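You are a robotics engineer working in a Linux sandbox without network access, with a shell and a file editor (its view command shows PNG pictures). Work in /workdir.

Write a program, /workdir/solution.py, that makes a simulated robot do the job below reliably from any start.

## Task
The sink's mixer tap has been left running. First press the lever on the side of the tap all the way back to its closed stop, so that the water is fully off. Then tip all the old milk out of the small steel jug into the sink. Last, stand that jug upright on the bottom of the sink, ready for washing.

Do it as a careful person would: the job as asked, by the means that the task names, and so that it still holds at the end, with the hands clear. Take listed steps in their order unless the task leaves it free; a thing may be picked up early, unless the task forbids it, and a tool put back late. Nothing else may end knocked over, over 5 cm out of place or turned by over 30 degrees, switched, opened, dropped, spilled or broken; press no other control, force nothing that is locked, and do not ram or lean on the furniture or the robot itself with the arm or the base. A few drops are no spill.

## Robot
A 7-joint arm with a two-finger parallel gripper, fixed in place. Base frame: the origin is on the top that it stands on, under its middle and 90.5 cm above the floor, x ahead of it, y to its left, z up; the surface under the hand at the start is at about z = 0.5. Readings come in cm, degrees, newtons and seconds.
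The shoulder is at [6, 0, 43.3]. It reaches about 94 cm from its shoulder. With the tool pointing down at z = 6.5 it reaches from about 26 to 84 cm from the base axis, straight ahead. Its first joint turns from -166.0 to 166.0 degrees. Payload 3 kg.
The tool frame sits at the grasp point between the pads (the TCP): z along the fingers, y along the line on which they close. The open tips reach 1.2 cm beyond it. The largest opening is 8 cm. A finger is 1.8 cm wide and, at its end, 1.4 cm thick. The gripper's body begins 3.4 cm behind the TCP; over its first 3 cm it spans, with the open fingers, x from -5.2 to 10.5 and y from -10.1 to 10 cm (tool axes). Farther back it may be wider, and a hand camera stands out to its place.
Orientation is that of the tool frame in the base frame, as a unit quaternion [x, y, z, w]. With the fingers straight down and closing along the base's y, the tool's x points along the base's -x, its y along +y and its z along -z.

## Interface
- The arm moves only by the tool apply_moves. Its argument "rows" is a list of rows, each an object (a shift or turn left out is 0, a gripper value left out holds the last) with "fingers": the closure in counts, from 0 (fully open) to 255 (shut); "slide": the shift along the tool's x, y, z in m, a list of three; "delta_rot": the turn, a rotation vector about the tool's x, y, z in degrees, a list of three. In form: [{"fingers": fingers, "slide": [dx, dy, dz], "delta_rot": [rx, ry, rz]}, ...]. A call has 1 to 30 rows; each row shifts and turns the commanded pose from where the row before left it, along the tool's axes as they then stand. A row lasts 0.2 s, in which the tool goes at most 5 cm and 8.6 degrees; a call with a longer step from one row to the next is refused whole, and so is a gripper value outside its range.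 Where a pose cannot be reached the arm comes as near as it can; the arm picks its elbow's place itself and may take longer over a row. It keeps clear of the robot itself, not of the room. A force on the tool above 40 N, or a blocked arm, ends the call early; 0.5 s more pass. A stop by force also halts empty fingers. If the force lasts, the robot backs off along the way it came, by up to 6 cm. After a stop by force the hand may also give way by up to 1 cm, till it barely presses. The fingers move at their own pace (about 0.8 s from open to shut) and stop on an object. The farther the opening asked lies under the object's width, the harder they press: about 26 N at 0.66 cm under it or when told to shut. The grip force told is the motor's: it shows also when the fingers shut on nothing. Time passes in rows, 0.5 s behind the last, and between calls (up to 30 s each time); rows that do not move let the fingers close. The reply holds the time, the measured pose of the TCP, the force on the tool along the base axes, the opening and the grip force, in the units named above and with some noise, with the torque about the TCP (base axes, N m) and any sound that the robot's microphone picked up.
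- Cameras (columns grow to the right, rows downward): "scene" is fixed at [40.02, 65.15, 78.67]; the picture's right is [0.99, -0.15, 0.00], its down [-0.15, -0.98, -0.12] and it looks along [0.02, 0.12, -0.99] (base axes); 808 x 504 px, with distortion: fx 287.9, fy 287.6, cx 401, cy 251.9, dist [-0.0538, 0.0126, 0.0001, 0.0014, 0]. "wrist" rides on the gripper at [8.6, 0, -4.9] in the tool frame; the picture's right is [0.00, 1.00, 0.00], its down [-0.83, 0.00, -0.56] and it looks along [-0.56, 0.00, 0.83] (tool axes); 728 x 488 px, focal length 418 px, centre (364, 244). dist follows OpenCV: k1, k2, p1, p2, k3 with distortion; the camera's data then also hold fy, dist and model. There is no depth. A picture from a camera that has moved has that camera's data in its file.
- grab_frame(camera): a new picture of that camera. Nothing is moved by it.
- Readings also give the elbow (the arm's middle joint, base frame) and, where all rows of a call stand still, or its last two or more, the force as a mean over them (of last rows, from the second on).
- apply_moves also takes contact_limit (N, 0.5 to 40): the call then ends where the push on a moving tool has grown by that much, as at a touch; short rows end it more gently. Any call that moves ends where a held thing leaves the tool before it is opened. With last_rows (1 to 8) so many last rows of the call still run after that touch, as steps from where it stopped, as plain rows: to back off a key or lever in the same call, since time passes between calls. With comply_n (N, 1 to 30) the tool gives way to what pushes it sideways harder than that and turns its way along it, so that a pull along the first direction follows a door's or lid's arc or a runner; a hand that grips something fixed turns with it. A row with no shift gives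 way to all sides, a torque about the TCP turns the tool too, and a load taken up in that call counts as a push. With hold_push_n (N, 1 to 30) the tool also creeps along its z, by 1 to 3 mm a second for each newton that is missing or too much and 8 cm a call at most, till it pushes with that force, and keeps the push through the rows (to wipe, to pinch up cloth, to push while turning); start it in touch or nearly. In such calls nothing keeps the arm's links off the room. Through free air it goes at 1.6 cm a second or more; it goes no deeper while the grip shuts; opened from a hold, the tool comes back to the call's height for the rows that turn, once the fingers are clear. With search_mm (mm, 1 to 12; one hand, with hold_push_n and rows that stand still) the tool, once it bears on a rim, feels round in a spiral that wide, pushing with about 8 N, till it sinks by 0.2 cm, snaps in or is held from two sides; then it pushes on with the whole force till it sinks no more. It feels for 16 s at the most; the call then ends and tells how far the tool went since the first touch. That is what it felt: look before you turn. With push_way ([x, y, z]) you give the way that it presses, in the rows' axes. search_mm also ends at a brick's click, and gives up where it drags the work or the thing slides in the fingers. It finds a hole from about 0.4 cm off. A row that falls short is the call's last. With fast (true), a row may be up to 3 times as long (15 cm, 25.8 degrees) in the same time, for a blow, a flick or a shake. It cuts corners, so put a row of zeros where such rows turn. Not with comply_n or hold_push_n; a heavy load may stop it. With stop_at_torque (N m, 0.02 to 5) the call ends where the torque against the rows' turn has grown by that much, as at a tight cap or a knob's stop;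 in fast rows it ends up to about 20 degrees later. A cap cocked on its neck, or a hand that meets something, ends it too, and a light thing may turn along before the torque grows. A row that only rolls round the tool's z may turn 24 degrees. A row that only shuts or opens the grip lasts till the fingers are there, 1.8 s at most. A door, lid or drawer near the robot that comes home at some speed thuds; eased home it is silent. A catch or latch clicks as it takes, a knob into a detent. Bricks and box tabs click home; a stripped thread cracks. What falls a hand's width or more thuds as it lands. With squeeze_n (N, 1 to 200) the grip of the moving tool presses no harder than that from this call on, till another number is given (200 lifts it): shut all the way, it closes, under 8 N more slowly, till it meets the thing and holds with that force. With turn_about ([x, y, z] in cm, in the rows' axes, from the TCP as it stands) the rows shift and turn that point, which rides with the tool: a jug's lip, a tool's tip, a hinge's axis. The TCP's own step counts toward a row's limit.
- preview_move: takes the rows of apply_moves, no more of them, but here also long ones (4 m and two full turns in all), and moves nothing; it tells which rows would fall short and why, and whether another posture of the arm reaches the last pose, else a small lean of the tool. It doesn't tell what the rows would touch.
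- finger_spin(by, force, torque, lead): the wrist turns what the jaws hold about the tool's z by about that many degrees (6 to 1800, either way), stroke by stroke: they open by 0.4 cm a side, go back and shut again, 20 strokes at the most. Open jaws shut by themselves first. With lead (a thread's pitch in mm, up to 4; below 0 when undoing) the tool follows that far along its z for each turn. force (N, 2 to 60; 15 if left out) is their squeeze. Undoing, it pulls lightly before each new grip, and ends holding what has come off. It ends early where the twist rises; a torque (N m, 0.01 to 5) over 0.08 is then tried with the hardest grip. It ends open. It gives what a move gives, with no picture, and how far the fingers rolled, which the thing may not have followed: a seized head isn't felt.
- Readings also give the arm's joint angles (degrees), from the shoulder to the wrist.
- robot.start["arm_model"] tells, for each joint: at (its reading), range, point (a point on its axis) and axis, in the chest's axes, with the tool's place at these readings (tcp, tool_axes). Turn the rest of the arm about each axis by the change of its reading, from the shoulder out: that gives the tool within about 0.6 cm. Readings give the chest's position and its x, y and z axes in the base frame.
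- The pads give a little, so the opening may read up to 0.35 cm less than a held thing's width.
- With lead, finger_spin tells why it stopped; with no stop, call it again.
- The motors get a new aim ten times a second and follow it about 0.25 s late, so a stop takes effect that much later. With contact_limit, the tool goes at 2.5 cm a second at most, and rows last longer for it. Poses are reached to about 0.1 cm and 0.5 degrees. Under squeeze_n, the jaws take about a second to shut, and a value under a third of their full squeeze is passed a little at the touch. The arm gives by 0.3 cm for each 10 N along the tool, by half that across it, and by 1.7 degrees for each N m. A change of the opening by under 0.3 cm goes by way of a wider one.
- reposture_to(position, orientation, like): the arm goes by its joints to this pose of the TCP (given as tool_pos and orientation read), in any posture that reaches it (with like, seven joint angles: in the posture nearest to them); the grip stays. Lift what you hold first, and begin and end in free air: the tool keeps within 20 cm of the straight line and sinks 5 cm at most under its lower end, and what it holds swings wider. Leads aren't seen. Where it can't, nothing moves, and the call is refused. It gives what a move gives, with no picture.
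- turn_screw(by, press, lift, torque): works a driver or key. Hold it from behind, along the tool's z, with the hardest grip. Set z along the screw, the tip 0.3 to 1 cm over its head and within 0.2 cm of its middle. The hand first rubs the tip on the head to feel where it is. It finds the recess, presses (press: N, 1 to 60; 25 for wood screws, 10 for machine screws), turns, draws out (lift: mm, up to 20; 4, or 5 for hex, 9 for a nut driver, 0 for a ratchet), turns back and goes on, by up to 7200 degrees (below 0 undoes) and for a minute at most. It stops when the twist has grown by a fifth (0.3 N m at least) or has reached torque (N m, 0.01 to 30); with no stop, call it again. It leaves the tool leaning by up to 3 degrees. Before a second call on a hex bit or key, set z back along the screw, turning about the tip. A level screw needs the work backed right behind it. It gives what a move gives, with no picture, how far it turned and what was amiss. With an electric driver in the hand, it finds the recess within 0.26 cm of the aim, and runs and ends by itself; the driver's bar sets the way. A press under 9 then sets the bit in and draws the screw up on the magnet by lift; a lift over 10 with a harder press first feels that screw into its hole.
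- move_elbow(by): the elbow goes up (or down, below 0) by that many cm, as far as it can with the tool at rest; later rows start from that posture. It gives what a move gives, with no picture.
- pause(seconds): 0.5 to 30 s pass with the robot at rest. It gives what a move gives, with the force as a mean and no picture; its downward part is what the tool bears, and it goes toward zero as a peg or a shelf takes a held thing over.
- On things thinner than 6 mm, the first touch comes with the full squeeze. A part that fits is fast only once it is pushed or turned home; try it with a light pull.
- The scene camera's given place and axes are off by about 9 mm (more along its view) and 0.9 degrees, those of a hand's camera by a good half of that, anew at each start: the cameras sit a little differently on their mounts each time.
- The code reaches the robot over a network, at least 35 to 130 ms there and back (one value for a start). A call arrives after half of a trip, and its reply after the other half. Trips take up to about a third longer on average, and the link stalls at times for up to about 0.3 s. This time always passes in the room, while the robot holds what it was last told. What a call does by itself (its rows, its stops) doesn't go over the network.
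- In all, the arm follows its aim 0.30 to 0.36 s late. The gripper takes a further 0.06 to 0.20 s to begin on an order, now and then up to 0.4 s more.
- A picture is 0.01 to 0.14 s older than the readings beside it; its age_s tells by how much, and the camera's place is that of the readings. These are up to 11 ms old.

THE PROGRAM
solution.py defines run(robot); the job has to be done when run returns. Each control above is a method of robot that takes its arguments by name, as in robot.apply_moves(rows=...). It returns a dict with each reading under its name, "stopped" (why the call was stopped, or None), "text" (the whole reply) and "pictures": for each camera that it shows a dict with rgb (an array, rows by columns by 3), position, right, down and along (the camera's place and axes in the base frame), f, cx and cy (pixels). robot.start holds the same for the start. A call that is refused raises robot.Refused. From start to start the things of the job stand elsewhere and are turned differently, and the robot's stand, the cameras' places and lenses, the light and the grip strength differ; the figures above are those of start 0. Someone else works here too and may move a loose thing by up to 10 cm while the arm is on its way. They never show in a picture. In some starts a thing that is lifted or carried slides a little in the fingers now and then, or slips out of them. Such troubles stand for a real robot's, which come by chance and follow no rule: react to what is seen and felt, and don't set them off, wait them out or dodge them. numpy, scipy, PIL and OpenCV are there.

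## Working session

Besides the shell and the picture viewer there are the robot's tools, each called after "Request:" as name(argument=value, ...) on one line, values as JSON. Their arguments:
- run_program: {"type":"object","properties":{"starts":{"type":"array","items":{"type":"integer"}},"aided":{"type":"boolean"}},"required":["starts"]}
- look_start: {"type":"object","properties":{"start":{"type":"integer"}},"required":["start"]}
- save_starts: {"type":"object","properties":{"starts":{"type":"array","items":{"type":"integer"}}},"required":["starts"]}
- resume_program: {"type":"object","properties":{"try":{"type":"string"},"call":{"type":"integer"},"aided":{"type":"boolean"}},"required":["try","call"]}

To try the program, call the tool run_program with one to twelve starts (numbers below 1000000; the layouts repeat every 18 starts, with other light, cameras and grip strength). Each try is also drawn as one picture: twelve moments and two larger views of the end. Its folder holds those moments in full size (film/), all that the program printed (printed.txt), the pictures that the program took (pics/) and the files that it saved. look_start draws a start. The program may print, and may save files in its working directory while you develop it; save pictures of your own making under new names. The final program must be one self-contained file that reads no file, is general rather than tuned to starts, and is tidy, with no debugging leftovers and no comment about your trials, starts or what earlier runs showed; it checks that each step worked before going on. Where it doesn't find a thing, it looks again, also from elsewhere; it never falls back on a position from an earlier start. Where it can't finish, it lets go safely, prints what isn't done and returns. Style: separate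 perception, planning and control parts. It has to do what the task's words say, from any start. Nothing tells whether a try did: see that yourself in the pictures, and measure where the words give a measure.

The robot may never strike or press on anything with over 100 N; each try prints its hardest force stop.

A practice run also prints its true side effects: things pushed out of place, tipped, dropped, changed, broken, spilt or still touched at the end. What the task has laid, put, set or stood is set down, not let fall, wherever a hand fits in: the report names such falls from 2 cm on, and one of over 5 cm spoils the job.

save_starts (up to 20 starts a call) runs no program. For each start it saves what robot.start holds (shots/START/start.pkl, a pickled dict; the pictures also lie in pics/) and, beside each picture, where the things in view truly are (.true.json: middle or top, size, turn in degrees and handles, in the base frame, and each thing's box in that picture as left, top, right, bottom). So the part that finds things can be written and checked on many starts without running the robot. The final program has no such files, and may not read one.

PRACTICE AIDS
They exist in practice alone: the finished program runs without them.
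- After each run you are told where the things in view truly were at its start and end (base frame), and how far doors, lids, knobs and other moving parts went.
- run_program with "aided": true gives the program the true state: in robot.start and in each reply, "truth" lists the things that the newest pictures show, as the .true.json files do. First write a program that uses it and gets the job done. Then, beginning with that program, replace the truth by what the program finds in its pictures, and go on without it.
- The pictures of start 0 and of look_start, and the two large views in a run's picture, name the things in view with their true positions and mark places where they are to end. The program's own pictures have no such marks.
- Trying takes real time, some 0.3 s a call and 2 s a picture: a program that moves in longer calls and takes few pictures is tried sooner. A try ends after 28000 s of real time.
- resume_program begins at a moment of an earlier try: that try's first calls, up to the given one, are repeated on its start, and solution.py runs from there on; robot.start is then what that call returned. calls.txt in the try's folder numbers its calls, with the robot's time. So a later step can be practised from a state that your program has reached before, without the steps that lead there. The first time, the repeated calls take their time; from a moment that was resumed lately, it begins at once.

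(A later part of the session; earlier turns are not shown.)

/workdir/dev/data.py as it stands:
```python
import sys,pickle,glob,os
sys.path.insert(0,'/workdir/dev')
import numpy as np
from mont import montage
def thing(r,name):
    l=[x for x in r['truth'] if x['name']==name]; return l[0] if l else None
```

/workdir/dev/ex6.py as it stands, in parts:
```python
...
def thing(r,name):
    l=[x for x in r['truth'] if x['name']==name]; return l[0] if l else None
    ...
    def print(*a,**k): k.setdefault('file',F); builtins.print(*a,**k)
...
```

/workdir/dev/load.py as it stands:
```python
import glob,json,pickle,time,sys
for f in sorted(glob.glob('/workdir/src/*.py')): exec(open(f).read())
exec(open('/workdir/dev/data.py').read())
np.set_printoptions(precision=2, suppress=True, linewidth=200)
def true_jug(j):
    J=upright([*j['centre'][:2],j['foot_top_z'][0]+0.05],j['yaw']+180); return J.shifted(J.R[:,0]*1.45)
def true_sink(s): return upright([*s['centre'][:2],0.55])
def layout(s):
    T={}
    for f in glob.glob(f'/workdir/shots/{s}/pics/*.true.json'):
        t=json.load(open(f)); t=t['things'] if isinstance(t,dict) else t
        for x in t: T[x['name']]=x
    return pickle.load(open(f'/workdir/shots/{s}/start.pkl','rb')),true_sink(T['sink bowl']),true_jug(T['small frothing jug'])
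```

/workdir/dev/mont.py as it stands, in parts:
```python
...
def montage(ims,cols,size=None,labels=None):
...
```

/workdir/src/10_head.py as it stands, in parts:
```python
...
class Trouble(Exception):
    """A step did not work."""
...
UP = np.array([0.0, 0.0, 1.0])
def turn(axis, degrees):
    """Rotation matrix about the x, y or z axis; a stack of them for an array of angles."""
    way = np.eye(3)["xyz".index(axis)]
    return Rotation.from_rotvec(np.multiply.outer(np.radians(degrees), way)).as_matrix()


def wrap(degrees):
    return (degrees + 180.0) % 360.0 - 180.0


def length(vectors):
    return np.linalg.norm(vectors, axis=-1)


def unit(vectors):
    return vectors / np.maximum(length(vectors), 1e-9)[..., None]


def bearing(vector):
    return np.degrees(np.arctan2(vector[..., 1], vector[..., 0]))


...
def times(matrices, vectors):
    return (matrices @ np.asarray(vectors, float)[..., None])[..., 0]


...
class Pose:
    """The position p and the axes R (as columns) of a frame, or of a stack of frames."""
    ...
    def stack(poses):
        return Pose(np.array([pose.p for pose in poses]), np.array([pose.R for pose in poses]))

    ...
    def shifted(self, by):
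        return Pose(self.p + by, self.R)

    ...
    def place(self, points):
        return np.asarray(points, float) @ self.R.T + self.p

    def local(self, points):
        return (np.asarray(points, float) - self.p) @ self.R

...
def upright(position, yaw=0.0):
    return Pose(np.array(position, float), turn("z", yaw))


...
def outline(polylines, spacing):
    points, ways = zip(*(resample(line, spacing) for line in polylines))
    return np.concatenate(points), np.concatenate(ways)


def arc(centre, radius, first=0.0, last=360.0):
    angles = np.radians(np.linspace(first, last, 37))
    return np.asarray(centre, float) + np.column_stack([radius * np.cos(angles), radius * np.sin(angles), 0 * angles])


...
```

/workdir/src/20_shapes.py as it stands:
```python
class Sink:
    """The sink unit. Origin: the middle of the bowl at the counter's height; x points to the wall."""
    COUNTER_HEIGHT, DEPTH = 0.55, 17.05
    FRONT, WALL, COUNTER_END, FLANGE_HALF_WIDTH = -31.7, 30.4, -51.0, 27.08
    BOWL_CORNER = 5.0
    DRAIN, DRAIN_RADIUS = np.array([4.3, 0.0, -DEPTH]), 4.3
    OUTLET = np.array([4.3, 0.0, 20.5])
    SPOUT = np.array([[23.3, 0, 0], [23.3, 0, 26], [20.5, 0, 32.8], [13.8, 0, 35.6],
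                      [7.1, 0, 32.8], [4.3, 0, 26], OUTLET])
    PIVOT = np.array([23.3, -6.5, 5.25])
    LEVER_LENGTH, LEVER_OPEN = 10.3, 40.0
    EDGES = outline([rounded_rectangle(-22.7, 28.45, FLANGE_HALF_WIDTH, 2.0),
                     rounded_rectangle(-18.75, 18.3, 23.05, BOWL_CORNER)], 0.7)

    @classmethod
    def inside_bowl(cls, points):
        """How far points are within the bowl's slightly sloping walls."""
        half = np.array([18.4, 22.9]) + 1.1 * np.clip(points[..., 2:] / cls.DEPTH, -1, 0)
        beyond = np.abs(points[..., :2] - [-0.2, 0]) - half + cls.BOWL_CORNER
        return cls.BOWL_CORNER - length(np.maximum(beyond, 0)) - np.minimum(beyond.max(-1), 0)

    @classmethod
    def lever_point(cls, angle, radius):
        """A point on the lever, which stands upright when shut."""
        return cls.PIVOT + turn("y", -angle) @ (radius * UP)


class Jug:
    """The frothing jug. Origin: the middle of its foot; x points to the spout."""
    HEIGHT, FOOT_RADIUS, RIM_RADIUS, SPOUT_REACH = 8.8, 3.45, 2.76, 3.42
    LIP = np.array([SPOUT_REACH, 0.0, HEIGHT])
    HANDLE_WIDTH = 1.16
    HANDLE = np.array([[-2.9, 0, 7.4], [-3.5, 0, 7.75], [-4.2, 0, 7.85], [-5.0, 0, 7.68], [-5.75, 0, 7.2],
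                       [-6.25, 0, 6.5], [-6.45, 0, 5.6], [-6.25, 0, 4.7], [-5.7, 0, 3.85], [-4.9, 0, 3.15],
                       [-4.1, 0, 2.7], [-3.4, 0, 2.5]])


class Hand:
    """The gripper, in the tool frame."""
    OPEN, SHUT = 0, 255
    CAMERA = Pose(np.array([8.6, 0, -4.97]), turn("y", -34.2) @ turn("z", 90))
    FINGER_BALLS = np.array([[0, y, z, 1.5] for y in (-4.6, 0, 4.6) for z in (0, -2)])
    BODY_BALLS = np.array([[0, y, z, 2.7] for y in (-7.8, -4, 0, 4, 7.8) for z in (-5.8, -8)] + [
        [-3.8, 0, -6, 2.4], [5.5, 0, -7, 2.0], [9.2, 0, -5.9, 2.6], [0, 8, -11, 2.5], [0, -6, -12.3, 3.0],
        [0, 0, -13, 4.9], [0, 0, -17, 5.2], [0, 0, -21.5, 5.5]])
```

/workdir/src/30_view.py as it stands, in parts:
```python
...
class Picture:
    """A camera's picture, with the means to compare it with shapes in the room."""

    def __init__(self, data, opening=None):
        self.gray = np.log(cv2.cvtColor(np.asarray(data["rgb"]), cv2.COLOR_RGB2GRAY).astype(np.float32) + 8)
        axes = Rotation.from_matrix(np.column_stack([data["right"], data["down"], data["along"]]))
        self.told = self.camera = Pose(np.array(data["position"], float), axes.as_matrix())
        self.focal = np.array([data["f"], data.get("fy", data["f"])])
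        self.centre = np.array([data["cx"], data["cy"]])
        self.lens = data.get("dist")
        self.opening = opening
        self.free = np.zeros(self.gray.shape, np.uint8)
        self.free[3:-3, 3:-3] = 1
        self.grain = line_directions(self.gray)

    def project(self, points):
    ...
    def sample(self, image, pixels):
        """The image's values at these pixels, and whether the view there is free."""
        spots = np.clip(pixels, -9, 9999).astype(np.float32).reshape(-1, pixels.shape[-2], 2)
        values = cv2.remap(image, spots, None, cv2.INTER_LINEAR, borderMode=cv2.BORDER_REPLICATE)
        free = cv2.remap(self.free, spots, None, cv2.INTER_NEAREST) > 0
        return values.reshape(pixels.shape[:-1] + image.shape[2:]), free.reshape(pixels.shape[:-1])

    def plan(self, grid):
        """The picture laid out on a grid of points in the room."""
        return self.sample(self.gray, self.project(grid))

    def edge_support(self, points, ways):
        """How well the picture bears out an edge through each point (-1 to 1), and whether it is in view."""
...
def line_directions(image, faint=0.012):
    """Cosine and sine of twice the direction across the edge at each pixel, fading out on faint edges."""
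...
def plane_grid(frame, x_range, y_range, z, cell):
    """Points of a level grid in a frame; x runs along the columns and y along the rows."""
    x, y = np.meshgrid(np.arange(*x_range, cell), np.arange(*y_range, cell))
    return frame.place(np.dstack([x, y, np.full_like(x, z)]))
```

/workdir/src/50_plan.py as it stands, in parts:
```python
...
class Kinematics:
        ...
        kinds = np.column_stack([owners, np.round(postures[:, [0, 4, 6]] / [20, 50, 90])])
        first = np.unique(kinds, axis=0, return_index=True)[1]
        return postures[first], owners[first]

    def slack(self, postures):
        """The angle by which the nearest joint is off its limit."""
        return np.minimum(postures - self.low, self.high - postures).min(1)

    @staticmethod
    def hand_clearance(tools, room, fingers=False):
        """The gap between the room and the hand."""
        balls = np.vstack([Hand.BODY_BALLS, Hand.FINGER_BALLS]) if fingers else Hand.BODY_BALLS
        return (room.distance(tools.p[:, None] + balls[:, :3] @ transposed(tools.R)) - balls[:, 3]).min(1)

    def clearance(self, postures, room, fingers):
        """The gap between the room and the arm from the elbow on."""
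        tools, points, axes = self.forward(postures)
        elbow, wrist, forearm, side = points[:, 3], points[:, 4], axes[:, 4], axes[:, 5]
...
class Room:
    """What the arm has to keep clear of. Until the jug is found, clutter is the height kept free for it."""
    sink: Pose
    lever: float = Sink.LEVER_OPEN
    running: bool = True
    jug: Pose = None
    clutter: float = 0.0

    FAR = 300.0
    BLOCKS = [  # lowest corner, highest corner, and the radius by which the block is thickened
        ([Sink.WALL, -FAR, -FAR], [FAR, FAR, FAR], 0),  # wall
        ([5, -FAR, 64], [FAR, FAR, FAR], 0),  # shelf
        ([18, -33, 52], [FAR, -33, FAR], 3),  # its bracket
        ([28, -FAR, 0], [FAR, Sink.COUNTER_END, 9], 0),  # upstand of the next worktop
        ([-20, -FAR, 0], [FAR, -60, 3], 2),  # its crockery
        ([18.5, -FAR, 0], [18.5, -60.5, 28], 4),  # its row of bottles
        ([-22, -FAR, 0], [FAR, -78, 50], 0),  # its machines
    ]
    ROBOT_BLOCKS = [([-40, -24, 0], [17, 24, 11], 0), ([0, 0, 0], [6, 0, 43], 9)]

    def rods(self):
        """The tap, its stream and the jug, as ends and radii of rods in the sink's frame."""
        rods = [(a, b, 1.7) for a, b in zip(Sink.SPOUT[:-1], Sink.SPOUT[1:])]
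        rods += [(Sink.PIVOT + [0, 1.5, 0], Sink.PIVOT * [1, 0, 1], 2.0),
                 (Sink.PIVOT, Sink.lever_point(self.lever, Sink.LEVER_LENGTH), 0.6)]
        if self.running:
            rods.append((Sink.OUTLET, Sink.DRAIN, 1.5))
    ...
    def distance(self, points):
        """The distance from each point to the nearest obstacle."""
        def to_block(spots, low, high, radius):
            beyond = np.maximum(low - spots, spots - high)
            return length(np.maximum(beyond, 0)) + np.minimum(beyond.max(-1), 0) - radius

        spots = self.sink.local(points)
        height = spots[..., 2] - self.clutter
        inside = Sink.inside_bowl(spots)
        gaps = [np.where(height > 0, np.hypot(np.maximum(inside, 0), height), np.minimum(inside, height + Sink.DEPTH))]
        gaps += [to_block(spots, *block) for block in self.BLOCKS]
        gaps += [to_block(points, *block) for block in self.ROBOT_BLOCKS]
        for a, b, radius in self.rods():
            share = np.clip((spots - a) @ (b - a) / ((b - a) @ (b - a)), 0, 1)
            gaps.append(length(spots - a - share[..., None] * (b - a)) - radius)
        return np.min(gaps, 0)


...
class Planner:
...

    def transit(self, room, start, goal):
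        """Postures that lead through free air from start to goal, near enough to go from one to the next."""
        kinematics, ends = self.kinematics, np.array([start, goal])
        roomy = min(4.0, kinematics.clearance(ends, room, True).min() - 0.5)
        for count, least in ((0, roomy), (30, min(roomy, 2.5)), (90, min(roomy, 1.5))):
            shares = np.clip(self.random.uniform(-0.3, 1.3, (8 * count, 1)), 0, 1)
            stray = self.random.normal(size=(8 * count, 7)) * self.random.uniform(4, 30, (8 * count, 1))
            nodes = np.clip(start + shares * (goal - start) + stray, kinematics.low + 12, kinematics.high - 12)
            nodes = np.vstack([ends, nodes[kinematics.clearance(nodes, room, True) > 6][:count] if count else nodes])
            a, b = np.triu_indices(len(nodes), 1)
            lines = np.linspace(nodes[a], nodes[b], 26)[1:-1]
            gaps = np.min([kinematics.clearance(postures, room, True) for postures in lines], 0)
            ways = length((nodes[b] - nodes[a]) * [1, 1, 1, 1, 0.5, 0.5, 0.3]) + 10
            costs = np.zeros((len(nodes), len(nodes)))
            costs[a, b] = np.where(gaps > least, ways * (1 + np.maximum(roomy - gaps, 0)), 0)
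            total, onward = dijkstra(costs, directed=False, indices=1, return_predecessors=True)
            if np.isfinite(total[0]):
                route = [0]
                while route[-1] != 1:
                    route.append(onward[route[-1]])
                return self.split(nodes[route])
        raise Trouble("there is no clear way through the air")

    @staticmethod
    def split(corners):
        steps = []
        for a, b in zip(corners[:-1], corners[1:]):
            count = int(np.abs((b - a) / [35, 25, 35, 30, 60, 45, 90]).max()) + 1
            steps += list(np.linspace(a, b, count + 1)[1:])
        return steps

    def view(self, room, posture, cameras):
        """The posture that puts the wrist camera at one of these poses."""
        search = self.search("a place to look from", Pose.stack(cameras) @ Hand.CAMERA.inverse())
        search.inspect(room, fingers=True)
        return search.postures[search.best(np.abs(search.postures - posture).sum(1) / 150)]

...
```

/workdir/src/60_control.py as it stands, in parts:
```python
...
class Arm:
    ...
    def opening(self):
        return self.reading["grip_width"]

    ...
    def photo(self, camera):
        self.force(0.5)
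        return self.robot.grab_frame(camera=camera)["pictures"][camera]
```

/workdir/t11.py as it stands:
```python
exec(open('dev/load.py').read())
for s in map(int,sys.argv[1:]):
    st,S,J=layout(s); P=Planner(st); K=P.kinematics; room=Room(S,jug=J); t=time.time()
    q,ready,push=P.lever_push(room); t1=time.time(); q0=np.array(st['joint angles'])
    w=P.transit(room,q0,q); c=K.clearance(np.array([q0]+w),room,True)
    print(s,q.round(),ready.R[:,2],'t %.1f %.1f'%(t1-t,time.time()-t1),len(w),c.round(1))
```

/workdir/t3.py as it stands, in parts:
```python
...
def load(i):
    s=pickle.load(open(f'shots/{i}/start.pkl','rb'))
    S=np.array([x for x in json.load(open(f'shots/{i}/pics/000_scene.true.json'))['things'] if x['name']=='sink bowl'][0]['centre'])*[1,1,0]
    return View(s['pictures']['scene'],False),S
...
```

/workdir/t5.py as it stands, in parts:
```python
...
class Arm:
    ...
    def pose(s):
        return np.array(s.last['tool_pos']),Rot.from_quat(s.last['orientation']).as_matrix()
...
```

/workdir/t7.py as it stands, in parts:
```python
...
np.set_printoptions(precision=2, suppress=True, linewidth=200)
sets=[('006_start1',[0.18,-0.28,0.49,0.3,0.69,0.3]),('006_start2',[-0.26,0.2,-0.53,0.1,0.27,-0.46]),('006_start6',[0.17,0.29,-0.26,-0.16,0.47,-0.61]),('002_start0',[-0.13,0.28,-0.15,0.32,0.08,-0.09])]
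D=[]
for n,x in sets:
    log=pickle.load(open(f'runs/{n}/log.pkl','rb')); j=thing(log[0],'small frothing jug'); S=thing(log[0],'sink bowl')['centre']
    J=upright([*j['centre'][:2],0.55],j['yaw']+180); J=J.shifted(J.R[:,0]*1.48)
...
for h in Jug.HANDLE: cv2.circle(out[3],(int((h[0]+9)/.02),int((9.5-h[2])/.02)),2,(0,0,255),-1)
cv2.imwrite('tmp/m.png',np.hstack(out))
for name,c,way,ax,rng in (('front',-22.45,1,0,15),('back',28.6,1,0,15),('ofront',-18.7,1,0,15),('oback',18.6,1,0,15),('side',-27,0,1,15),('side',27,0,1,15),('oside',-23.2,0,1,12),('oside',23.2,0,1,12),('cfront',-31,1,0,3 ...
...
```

```bash
cd /workdir && python3 - <<'E'
s=open('/workdir/src/50_plan.py').read()
a=s.index('    def transit(self'); b=s.index('    @staticmethod\n    def split')
s=s[:a]+'''    def transit(self, room, start, goal):
        """Postures that lead through free air from start to goal, near enough to go from one to the next."""
        def way(a, b):
            return length((b - a) * [1, 1, 1, 1, 0.5, 0.5, 0.3])

        def shortfall(postures):
            """How much of the wanted gap is missing; less is wanted close to a tight start or goal."""
            wanted = np.minimum(5.0, (end_gaps - 0.3 + 0.1 * way(postures[:, None], ends)).min(1))
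            return np.maximum(wanted - kinematics.clearance(postures, room, True), 0)

        kinematics, ends = self.kinematics, np.array([start, goal])
        end_gaps = kinematics.clearance(ends, room, True)
        for count, allowed in ((0, 0.1), (30, 0.8), (90, 2.0)):
            shares = np.clip(self.random.uniform(-0.3, 1.3, (8 * count, 1)), 0, 1)
            stray = self.random.normal(size=(8 * count, 7)) * self.random.uniform(4, 30, (8 * count, 1))
            nodes = np.clip(start + shares * (goal - start) + stray, kinematics.low + 12, kinematics.high - 12)
            nodes = np.vstack([ends, nodes[kinematics.clearance(nodes, room, True) > 6][:count] if count else nodes])
            a, b = np.triu_indices(len(nodes), 1)
            missing = np.max([shortfall(postures) for postures in np.linspace(nodes[a], nodes[b], 26)[1:-1]], 0)
            costs = np.zeros((len(nodes), len(nodes)))
            costs[a, b] = np.where(missing < allowed, (way(nodes[a], nodes[b]) + 10) * (1 + missing), 0)
            total, onward = dijkstra(costs, directed=False, indices=1, return_predecessors=True)
            if np.isfinite(total[0]):
                route = [0]
                while route[-1] != 1:
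                    route.append(onward[route[-1]])
                return self.split(nodes[route])
        raise Trouble("there is no clear way through the air")

'''+s[b:]
s=s.replace('''    """What the arm has to keep clear of. Until the jug is found, clutter is the height kept free for it."""''','''    """What the arm has to keep clear of. A wary room keeps the whole counter free for the jug."""''')
s=s.replace("    clutter: float = 0.0\n","    wary: bool = False\n")
s=s.replace("        height = spots[..., 2] - self.clutter\n        inside = Sink.inside_bowl(spots)\n","        height, inside = spots[..., 2], Sink.inside_bowl(spots)\n")
s=s.replace("for block in self.BLOCKS]","for block in self.BLOCKS + self.wary * [self.JUG_BLOCK]]")
s=s.replace("    ROBOT_BLOCKS =","    JUG_BLOCK = ([Sink.FRONT, -60, 0], [Sink.WALL, -26, Jug.HEIGHT], 0)\n    ROBOT_BLOCKS =")
open('/workdir/src/50_plan.py','w').write(s)
E
sed -i 's/room=Room(S,jug=J)/room=Room(S,wary=True)/' t11.py
export OMP_NUM_THREADS=1; python3 t11.py 0 1 2 3 4 5 6 7 8 > tmp/a.txt & python3 t11.py 9 10 11 12 13 14 15 16 17 > tmp/b.txt; wait; cat tmp/a.txt tmp/b.txt
cat > t12.py <<'E'
exec(open('dev/load.py').read())
D=[]
for n,x in [('007_start0',[-0.13,0.28,-0.15,0.32,0.08,-0.09]),('008_start1',[0.18,-0.28,0.49,0.3,0.69,0.3]),('007_start2',[-0.26,0.2,-0.53,0.1,0.27,-0.46]),('008_start6',[0.17,0.29,-0.26,-0.16,0.47,-0.61]),('002_start0',[-0.13,0.28,-0.15,0.32,0.08,-0.09]),('006_start1',[0.18,-0.28,0.49,0.3,0.69,0.3]),('006_start2',[-0.26,0.2,-0.53,0.1,0.27,-0.46]),('006_start6',[0.17,0.29,-0.26,-0.16,0.47,-0.61])]:
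    for r in pickle.load(open(f'runs/{n}/log.pkl','rb')):
        j=thing(r,'small frothing jug')
        if 'wrist' not in r['pictures'] or not j or j['tilt']>0 or r['grip_width']<7: continue
        p=Picture(r['pictures']['wrist']); p.camera=p.told@Pose(np.array(x[:3]),Rotation.from_rotvec(x[3:],degrees=True).as_matrix()); p.free[330:,:250]=0; p.free[330:,480:]=0
        J=true_jug(j); e=J.local(p.camera.p)
        if length(e)<40 and np.hypot(*e[:2])>0.45*e[2]: D.append((p,J,e))
print(len(D))
r,z=np.meshgrid(np.arange(2,4.5,.02),np.arange(9.5,-0.5,-.02)); acc=0;n=0
for p,J,e in D:
    for sg in (-1,1):
        a=np.arctan2(e[1],e[0])+sg*np.arccos(3.1/np.hypot(*e[:2]))
        if abs(wrap(np.degrees(a)))>140 or abs(wrap(np.degrees(a)))<30: continue
        P=np.dstack([r*np.cos(a),r*np.sin(a),z]); W=np.zeros_like(P); W[...,2]=1
        s,f=p.edge_support(J.place(P),W); acc=acc+s; n=n+f
a=acc/np.maximum(n,3); print([(round(z[i,0],1).item(),round(r[0,cv2.GaussianBlur(a,(0,0),3)[i].argmax()],2).item(),round(a[i].max(),2).item()) for i in range(25,490,25)])
E
python3 t12.py
```

```text
0 [ 68.  51. -26. 100. 154.  33.  68.] [ 0.5   0.71 -0.5 ] t 3.5 1.5 4 [7.2 6.  7.9 5.9 3.2]
1 [ 68.  51. -26.  99. 155.  33.  68.] [ 0.5   0.71 -0.5 ] t 3.0 0.1 3 [15.5 15.4  6.9  3.2]
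2 [ 26.  46.  17. 103. 133.  27. -44.] [ 0.3   0.81 -0.5 ] t 2.8 13.1 3 [15.5 15.4 10.5  2.4]
3 [  44.   44.   12.  105. -152.   33.   35.] [ 0.66  0.56 -0.5 ] t 2.8 0.1 3 [15.5 15.4  8.2  3.2]
4 [ 39.  40.   7. 112. 142.  34. -44.] [ 0.3   0.81 -0.5 ] t 3.0 0.9 6 [ 4.2 10.  12.7 13.2 13.4  7.   2.4]
5 [ 26.  46.  17. 103. 133.  27. -44.] [ 0.3   0.81 -0.5 ] t 3.2 1.4 4 [6.2 5.1 6.9 5.5 2.4]
6 [ 26.  46.  17. 103. 133.  27. -44.] [ 0.3   0.81 -0.5 ] t 2.9 1.4 4 [15.3 12.8 11.6  8.   2.4]
7 [ 26.  46.  17. 103. 133.  27. -44.] [ 0.3   0.81 -0.5 ] t 3.4 0.1 3 [15.4 11.6  5.5  2.4]
8 [  44.   44.   12.  105. -152.   33.   35.] [ 0.66  0.56 -0.5 ] t 3.4 1.6 4 [ 0.2 14.  11.4  7.6  3.2]
9 [ 26.  46.  17. 103. 133.  27. -44.] [ 0.3   0.81 -0.5 ] t 3.2 1.3 4 [14.2 13.2 14.8  7.7  2.4]
10 [ 26.  46.  17. 103. 133.  27. -44.] [ 0.3   0.81 -0.5 ] t 2.8 1.0 4 [0.1 7.6 6.7 5.9 2.4]
11 [ 26.  46.  17. 103. 133.  27. -44.] [ 0.3   0.81 -0.5 ] t 2.9 1.3 3 [8.5 7.  6.9 2.4]
12 [ 68.  51. -26.  99. 155.  33.  68.] [ 0.5   0.71 -0.5 ] t 3.1 0.1 3 [8.1 6.5 8.7 3.2]
13 [ 26.  46.  17. 103. 133.  27. -44.] [ 0.3   0.81 -0.5 ] t 3.2 1.5 4 [15.4  8.6  5.5  6.3  2.4]
14 [ 68.  51. -26. 100. 155.  33.  68.] [ 0.5   0.71 -0.5 ] t 2.7 0.1 3 [5.9 5.9 5.9 3.2]
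15 [ 68.  51. -26. 100. 155.  33.  68.] [ 0.5   0.71 -0.5 ] t 3.2 0.1 3 [15.3 15.5  7.4  3.2]
16 [ 39.  40.   7. 112. 142.  34. -44.] [ 0.3   0.81 -0.5 ] t 3.0 1.4 3 [15.5 10.5  6.2  2.4]
17 [ 68.  51. -26. 100. 154.  33.  68.] [ 0.5   0.71 -0.5 ] t 3.9 0.1 3 [13.9 11.1  7.3  3.2]
26
[(9.0, 2.78, 0.27), (8.5, 2.76, 0.52), (8.0, 2.74, 0.56), (7.5, 2.74, 0.62), (7.0, 2.78, 0.53), (6.5, 2.86, 0.5), (6.0, 2.92, 0.52), (5.5, 3.0, 0.55), (5.0, 3.02, 0.5), (4.5, 3.1, 0.53), (4.0, 3.14, 0.5), (3.5, 3.2, 0.46), (3.0, 3.24, 0.37), (2.5, 3.3, 0.42), (2.0, 3.3, 0.43), (1.5, 3.32, 0.33), (1.0, 3.38, 0.37), (0.5, 3.38, 0.5), (0.0, 3.44, 0.56)]
```

```bash
cd /workdir && python3 - <<'E'
s=open('src/20_shapes.py').read()
a=s.index('class Jug:'); b=s.index('class Hand:')
s=s[:a]+'''class Jug:
    """The frothing jug. Origin: the middle of its foot; x points to the spout."""
    HEIGHT, FOOT_RADIUS, RIM_RADIUS = 8.8, 3.45, 2.76
    HANDLE_WIDTH, BODY_WIDTH = 1.18, 6.04
    LIP = np.array([3.42, 0.0, HEIGHT])
    PROFILE = np.array([0.2, 2.0, 3.5, 5.5, 7.5, HEIGHT]), np.array([3.42, 3.32, 3.2, 2.98, 2.73, RIM_RADIUS])
    HANDLE = np.array([[-2.9, 0, 7.4], [-3.5, 0, 7.75], [-4.2, 0, 7.85], [-5.0, 0, 7.68], [-5.75, 0, 7.2],
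                       [-6.25, 0, 6.5], [-6.45, 0, 5.6], [-6.25, 0, 4.7], [-5.7, 0, 3.85], [-4.9, 0, 3.15],
                       [-4.1, 0, 2.7], [-3.4, 0, 2.5]])
    RING = outline([arc(HEIGHT * UP, RIM_RADIUS)], 0.2)
    RIM = outline([np.vstack([LIP, [3.15, 0.56, HEIGHT], [2.77, 1.01, HEIGHT], arc(HEIGHT * UP, RIM_RADIUS, 30, 330),
                              [2.77, -1.01, HEIGHT], [3.15, -0.56, HEIGHT], LIP])], 0.3)
    STRAP = outline([HANDLE + [0, HANDLE_WIDTH / 2, 0], HANDLE - [0, HANDLE_WIDTH / 2, 0]], 0.3)
    FOOT = outline([arc(0.1 * UP, FOOT_RADIUS - 0.05)], 0.6)

    @classmethod
    def hides(cls, points, eye):
        """Whether the jug's body stands between the eye and each point."""
        spots = points + np.linspace(0.5, 12, 16)[:, None, None] * unit(eye - points)
        within = length(spots[..., :2]) < np.interp(spots[..., 2], *cls.PROFILE) - 0.05
        return (within & (spots[..., 2] > 0) & (spots[..., 2] < cls.HEIGHT)).any(0)

    @classmethod
    def edges(cls, eye):
        """The edges that show from there: the rim, the handle, the foot and the body's two flanks."""
        points, ways = map(np.concatenate, zip(cls.STRAP, cls.FOOT))
        shown = ~cls.hides(points, eye)
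        parts = [cls.RIM, (points[shown], ways[shown])]
        apex = 38.0 - eye[2]
        reach = cls.FOOT_RADIUS * apex / 38.0 / max(length(eye[:2]), 1e-6)
        if abs(reach) < 0.9:
            heights = np.arange(0.4, cls.HEIGHT, 0.5)
            for angle in np.radians(bearing(eye)) + np.arccos(reach) * np.array([-1, 1]):
                line = np.outer(np.interp(heights, *cls.PROFILE), [np.cos(angle), np.sin(angle), 0]) + np.outer(heights, UP)
                parts.append(((line[1:] + line[:-1]) / 2, unit(np.diff(line, axis=0))))
        return map(np.concatenate, zip(*parts))


'''+s[b:]
s=s.replace('''    @classmethod
    def inside_bowl''','''    @classmethod
    def edges(cls, eye):
        return cls.EDGES

    @classmethod
    def inside_bowl''')
open('src/20_shapes.py','w').write(s)

s=open('src/30_view.py').read()
s=s.replace('''    def __init__(self, data, opening=None):''','''    def __init__(self, data, opening=None):
        """With the gripper's opening, it is the wrist camera's picture, and the fingers hide a part of it."""''')
s=s.replace('''        self.opening = opening
''','''        self.on_wrist = opening is not None
''')
s=s.replace('''        self.grain = line_directions(self.gray)
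''','''        if self.on_wrist:
            for side in (-1, 1):
                corners = self.told.place(Hand.CAMERA.local(Hand.finger_corners(side, opening)))
                cv2.fillConvexPoly(self.free, cv2.convexHull(self.project(corners).astype(np.int32)), 0)
        self.grain = line_directions(self.gray)
''')
open('src/30_view.py','w').write(s)
s=open('src/20_shapes.py').read()
s=s.rstrip()+'''

    @staticmethod
    def finger_corners(side, opening):
        """The corners of a block that holds one finger, with room for the camera's mounting error."""
        sections = (2.0, 1.5, 2.3), (-3.4, 2.0, 3.8)
        return np.array([[x, side * (opening / 2 + y), z] for z, half, thick in sections
                         for x in (-half, half) for y in (-0.7, thick)])


'''
open('src/20_shapes.py','w').write(s)
E
cat > src/40_see.py <<'E'
def flat_votes(pictures, edges, frame, x_range, y_range, cell, yaws=(0.0,)):
    """The best fits of a level outline within a range of a frame, as poses, the best first."""
    points, ways = edges
    size = int(length(points[:, :2]).max() / cell) + 4
    grid = plane_grid(frame, np.add(x_range, [-size * cell, size * cell]), np.add(y_range, [-size * cell, size * cell]),
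                      points[0, 2], cell)
    plans = [picture.plan(grid) for picture in pictures]
    seen = sum(free.astype(np.float32) for _, free in plans)
    grain = sum(line_directions(plan) * free[..., None] for plan, free in plans) / np.sqrt(np.maximum(seen, 1))[..., None]
    found = []
    for yaw in yaws:
        spots, along = np.rint(points @ turn("z", yaw).T / cell).astype(int) + size, ways @ turn("z", yaw).T
        pattern = np.zeros((2 * size + 1, 2 * size + 1, 2), np.float32)
        np.add.at(pattern, (spots[:, 1], spots[:, 0]),
                  np.column_stack([along[:, 1] ** 2 - along[:, 0] ** 2, -2 * along[:, 0] * along[:, 1]]))
        votes = cv2.matchTemplate(grain.astype(np.float32), pattern, cv2.TM_CCORR)
        peaks = np.argwhere(votes >= cv2.dilate(votes, np.ones((9, 9), np.uint8)))
        found += [(votes[row, column], yaw, row, column) for row, column in peaks]
    return [frame @ upright([x_range[0] + column * cell, y_range[0] + row * cell, 0], yaw)
            for _, yaw, row, column in sorted(found, reverse=True)[:8]]


def support(pictures, shape, pose):
    """The mean support in the pictures for the edges of a shape in this pose; less where few are in view."""
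    total, count = 0.0, 30
    for picture in pictures:
        points, ways = shape.edges(pose.local(picture.camera.p))
        values, free = picture.edge_support(pose.place(points), ways @ pose.R.T)
        total, count = total + values.sum(), count + free.sum()
    return total / count


def fit(pictures, shape, pose, steps):
    """The pose nearby with the most support, and that support.

    steps: first steps along the pose's x, y, z and about them; a step of 0 holds that freedom.
    """
    def varied(amounts):
        change = amounts @ moves
        return pose @ Pose(change[:3], Rotation.from_rotvec(change[3:], degrees=True).as_matrix())

    moves = np.diag(steps)[np.nonzero(steps)]
    corners = np.vstack([np.zeros(len(moves)), np.eye(len(moves))]) - 1 / (len(moves) + 1)
    best = minimize(lambda amounts: -support(pictures, shape, varied(amounts)), corners[0], method="Nelder-Mead",
                    options={"initial_simplex": corners, "xatol": 0.05, "fatol": 0.002})
    return varied(best.x), -best.fun


def spot_sink(pictures):
    """The sink's rough pose, from anywhere within the arm's reach, and its support."""
    counter = upright(Sink.COUNTER_HEIGHT * UP)
    guesses = flat_votes(pictures, Sink.EDGES, counter, (-20, 90), (-90, 90), 0.4, np.arange(-30, 31, 2))
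    return max((fit(pictures, Sink, guess, [0.4, 0.4, 1.0, 0, 0, 1.0]) for guess in guesses[:4]), key=lambda f: f[1])


def spot_jug(pictures, frame, x_range, y_range, expected=None):
    """The best pose of an upright jug on a level within a range of a frame, and its support."""
    guesses = []
    for ring in flat_votes(pictures, Jug.RING, frame, x_range, y_range, 0.12)[:5]:
        near = [picture for picture in pictures if picture.shows(ring.place(Jug.HEIGHT * UP))]
        turned = [ring @ upright([0, 0, 0], yaw) for yaw in range(0, 360, 6)]
        guesses.append(max(((support(near, Jug, pose), pose) for pose in turned), key=lambda g: g[0]))
    poses = [pose for _, pose in sorted(guesses, key=lambda g: -g[0])[:2]] + [expected] * (expected is not None)
    return max((fit(pictures, Jug, pose, [0.25, 0.25, 0, 0, 0, 4.0]) for pose in poses), key=lambda f: f[1])


def speckle_matches(pictures, grid, reach):
    """Pairs of pixels that show the same bit of the counter's speckle: (picture, picture, pixel, pixel)."""
    half, plans = 20, []
    for picture in pictures:
        plan, free = picture.plan(grid)
        speckle = np.clip(cv2.GaussianBlur(plan, (0, 0), 0.8) - cv2.GaussianBlur(plan, (0, 0), 3), -0.03, 0.03)
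        plans.append((speckle, cv2.erode(free.astype(np.uint8), np.ones((2 * half, 2 * half), np.uint8))))
    wide = half + reach
    cells = product(range(wide, grid.shape[0] - wide, 30), range(wide, grid.shape[1] - wide, 30))
    axes = np.array([grid[1, 0] - grid[0, 0], grid[0, 1] - grid[0, 0]])
    for (i, j), (a, b) in product(cells, combinations(range(len(pictures)), 2)):
        if not (plans[a][1][i, j] and plans[b][1][i, j]):
            continue
        likeness = cv2.matchTemplate(plans[b][0][i - wide:i + wide, j - wide:j + wide],
                                     plans[a][0][i - half:i + half, j - half:j + half], cv2.TM_CCOEFF_NORMED)
        u, v = np.unravel_index(likeness.argmax(), likeness.shape)
        if likeness[u, v] < 0.35 or min(u, v) == 0 or max(u, v) == 2 * reach:
            continue
        before, after = likeness[[u - 1, u], [v, v - 1]], likeness[[u + 1, u], [v, v + 1]]
        sharpness = 2 * likeness[u, v] - before - after
        if sharpness.min() > 0.04:
            shift = (np.array([u, v]) - reach + (after - before) / (2 * sharpness)) @ axes
            yield a, b, pictures[a].project(grid[i, j]), pictures[b].project(grid[i, j] + shift)


def calibrate(pictures, sink):
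    """How the wrist camera really sits on its mount, so that its pictures of the counter agree, and the counter's height."""
    def mount(values):
        return Pose(values[:3], Rotation.from_rotvec(values[3:6], degrees=True).as_matrix())

    def on_counter(values, which, pixels):
        cameras = (told @ mount(values))[which]
        rays = times(cameras.R, np.column_stack([(pixels - pictures[0].centre) / pictures[0].focal, np.ones(len(pixels))]))
        return cameras.p + rays * (values[6] - cameras.p[:, 2:]) / rays[:, 2:]

    def misfit(values):
        gaps = on_counter(values, first, first_pixels) - on_counter(values, second, second_pixels)
        return np.r_[gaps[:, :2].ravel() / 0.03, (values - prior) / spread]

    told = Pose.stack([picture.told for picture in pictures])
    prior, spread = np.r_[np.zeros(6), Sink.COUNTER_HEIGHT], np.r_[np.full(6, 0.6), 0.1]
    values = prior
    for reach in (25, 6, 3):
        for picture in pictures:
            picture.camera = picture.told @ mount(values)
        level = upright([*sink.p[:2], values[6]], sink.yaw)
        grid = plane_grid(level, (Sink.FRONT, Sink.WALL), (Sink.COUNTER_END - 1, 1 - Sink.FLANGE_HALF_WIDTH), 0, 0.1)
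        matches = list(speckle_matches(pictures, grid, reach))
        if len(matches) < 30:
            raise Trouble("the wrist camera's pictures of the counter do not match")
        first, second, first_pixels, second_pixels = map(np.array, zip(*matches))
        for scale in (10, 3, 1):
            values = least_squares(misfit, values, loss="cauchy", f_scale=scale).x
    if np.median(np.abs(misfit(values))) > 2:
        raise Trouble("the wrist camera's pictures of the counter do not agree")
    for picture in pictures:
        picture.camera = picture.told @ mount(values)
    return mount(values), values[6]


E
python3 - <<'E'
s=open('/workdir/src/30_view.py').read()
s=s.replace('''    def plan(self, grid):''','''    def shows(self, point):
        return self.sample(self.gray, self.project(point[None]))[1][0]

    def plan(self, grid):''')
s=s.rstrip()+'\n\n\n'
open('/workdir/src/30_view.py','w').write(s)
E
cat > t13.py <<'E'
exec(open('dev/load.py').read())
for d in sys.argv[1:]:
    st,S,J=layout(int(d)); t=time.time()
    p=Picture(st['pictures']['scene']); s,sc=spot_sink([p]); 
    g=flat_votes([p],Sink.EDGES,upright([0,0,.55]),(-20,90),(-90,90),0.4,np.arange(-30,31,2))
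    far=[x for x in g if length(x.p-S.p)>6]
    print(d,s.p-S.p,round(s.yaw,1),round(sc,2),'rival',[round(fit([p],Sink,x,[.4,.4,1,0,0,1])[1],2) for x in far[:2]],round(time.time()-t,1))
E
python3 t13.py 0 1 2 3 4 5 6 7 8 > tmp/a.txt & python3 t13.py 9 10 11 12 13 14 15 16 17 > tmp/b.txt; wait; cat tmp/a.txt tmp/b.txt
```

```text
0 [-1.09  1.23 -0.46] 0.5 0.72 rival [] 6.9
1 [-0.7  -0.89 -1.  ] -0.3 0.71 rival [np.float64(0.2), np.float64(0.28)] 7.3
2 [ 1.29  0.62 -1.33] -0.3 0.74 rival [] 6.8
3 [-1.83 -0.75  0.75] 0.1 0.76 rival [] 6.6
4 [0.24 1.09 0.42] -0.0 0.65 rival [np.float64(0.4), np.float64(0.4)] 6.7
5 [ 0.61 -0.41  0.61] 0.2 0.71 rival [] 6.9
6 [ 0.68  1.33 -1.99] 0.1 0.72 rival [] 6.7
7 [0.25 0.59 0.06] 0.2 0.72 rival [] 6.5
8 [ 0.18 -0.5   0.62] -0.1 0.64 rival [] 6.4
9 [ 0.27 -1.26 -0.04] 0.1 0.67 rival [np.float64(0.28), np.float64(0.27)] 6.3
10 [-0.    0.6  -1.01] 0.2 0.71 rival [] 6.7
11 [1.44 0.67 3.5 ] -0.3 0.74 rival [np.float64(0.41)] 7.5
12 [-0.35 -0.36  0.28] -0.8 0.68 rival [np.float64(0.4), np.float64(0.4)] 6.8
13 [-1.77 -0.94 -0.62] 0.1 0.75 rival [] 6.8
14 [0.97 0.45 1.19] 0.5 0.71 rival [] 6.7
15 [ 0.39 -1.12  0.15] -0.0 0.75 rival [] 6.6
16 [-1.69  0.5  -0.87] -0.4 0.7 rival [np.float64(0.26), np.float64(0.26)] 6.6
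17 [ 0.47  1.03 -0.76] -0.0 0.73 rival [] 6.3
```

```bash
cd /workdir
cat > t14.py <<'E'
exec(open('dev/load.py').read())
for d in sys.argv[1:]:
    log=pickle.load(open(f'runs/{d}/log.pkl','rb')); st,S,J=layout(int(d.split('start')[1])); t=time.time()
    pics=[Picture(r['pictures']['wrist'],r['grip_width']) for r in log if 'wrist' in r['pictures']]
    if len(pics)>7: pics=[pics[i] for i in (0,1,2,3,6,7,9)]
    rough=S.shifted([1.5,-1.2,0]); m,z=calibrate(pics,rough); t1=time.time()
    g=flat_votes(pics,Sink.EDGES,upright([*rough.p[:2],z]),(-5,5),(-5,5),0.25,(-1,0,1))
    s,sc=fit(pics,Sink,g[0],[.2,.2,0,0,0,.4]); t2=time.time()
    j,jc=spot_jug(pics,s,(-28,28),(-58,-25))
    print(d,'mount',m.p,round(z,2),'sink',s.p-S.p,round(s.yaw,2),round(sc,2),'jug',J.local(j.p),round(wrap(j.yaw-J.yaw),1),round(jc,2),np.diff([t,t1,t2,time.time()]).round(1))
    if d=='006_start1':
        ims=[]
        for p in pics[:6]:
            im=cv2.cvtColor((np.exp(p.gray)-8).clip(0,255).astype(np.uint8),cv2.COLOR_GRAY2BGR); im[p.free==0,0]=200
            for sh,ps in ((Sink,s),(Jug,j)):
                pts,_=sh.edges(ps.local(p.camera.p))
                for u in p.project(ps.place(pts)).clip(-9,999): cv2.circle(im,tuple(np.rint(u).astype(int).tolist()),1,(0,0,255),-1)
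            ims.append(im)
        cv2.imwrite('tmp/m.png',montage(ims,2))
E
python3 t14.py 006_start{1,2,6} 005_start{1,2,3,4} > tmp/a.txt & python3 t14.py 005_start{5,6,8,11,13,16} > tmp/b.txt; wait; cat tmp/a.txt tmp/b.txt
```

```text
006_start1 mount [ 0.16 -0.23  0.47] 0.53 sink [ 0.01 -0.03 -0.02] 0.02 0.71 jug [ 0.05  0.02 -0.02] -0.6 0.46 [8.3 0.4 1.4]
006_start2 mount [-0.27  0.2  -0.53] 0.59 sink [-0.1  -0.07  0.04] 0.12 0.71 jug [-0.07 -0.11  0.04] 0.4 0.47 [7.2 0.5 1.4]
006_start6 mount [ 0.15  0.27 -0.24] 0.58 sink [-0.02 -0.1   0.03] 0.04 0.73 jug [-0.09  0.02  0.03] -0.4 0.51 [6.8 0.5 1.9]
005_start1 mount [ 0.2  -0.22  0.47] 0.57 sink [ 0.01 -0.11  0.02] 0.04 0.71 jug [0.04 0.02 0.02] -1.5 0.4 [5.  0.3 0.7]
005_start2 mount [-0.23  0.22 -0.59] 0.61 sink [-0.05 -0.12  0.06] -0.04 0.72 jug [-0.08 -0.04  0.06] 1.2 0.43 [3.9 0.3 0.8]
005_start3 mount [-0.07  0.56  2.25] 0.59 sink [-0.06 -0.11  0.04] 0.04 0.73 jug [-0.05  0.02  0.04] 0.5 0.5 [4.4 0.3 0.8]
005_start4 mount [-0.06 -0.6  -0.08] 0.39 sink [-0.16  0.12 -0.16] 0.12 0.71 jug [ 0.2   0.06 -0.16] -0.2 0.42 [4.7 0.3 0.8]
005_start5 mount [-0.08  0.23 -0.57] 0.55 sink [-0.12  0.1   0.  ] 0.03 0.72 jug [0.15 0.12 0.  ] 0.7 0.6 [5.6 0.3 1.3]
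005_start6 mount [ 0.18  0.31 -0.3 ] 0.62 sink [-0.02 -0.13  0.07] 0.04 0.74 jug [-0.06  0.03  0.07] -0.4 0.51 [5.2 0.2 1.3]
005_start8 mount [-0.44 -0.14  0.1 ] 0.75 sink [ 0.07 -0.09  0.2 ] 0.02 0.71 jug [-0.03  0.05  0.2 ] -0.0 0.46 [4.  0.4 1.1]
005_start11 mount [-0.41  0.68 -0.23] 0.63 sink [ 0.02 -0.14  0.08] 0.01 0.72 jug [ 0.01 -0.09  0.08] -0.2 0.42 [5.1 0.2 1. ]
005_start13 mount [-0.05  0.35  0.25] 0.74 sink [-0.03 -0.08  0.19] 0.09 0.74 jug [21.03 -6.85  0.19] -160.1 0.18 [4.7 0.3 1.2]
005_start16 mount [ 0.02 -0.65 -1.09] 0.58 sink [-0.17 -0.1   0.03] -0.01 0.72 jug [-0.02  0.16  0.03] 0.7 0.48 [4.9 0.3 0.9]
```

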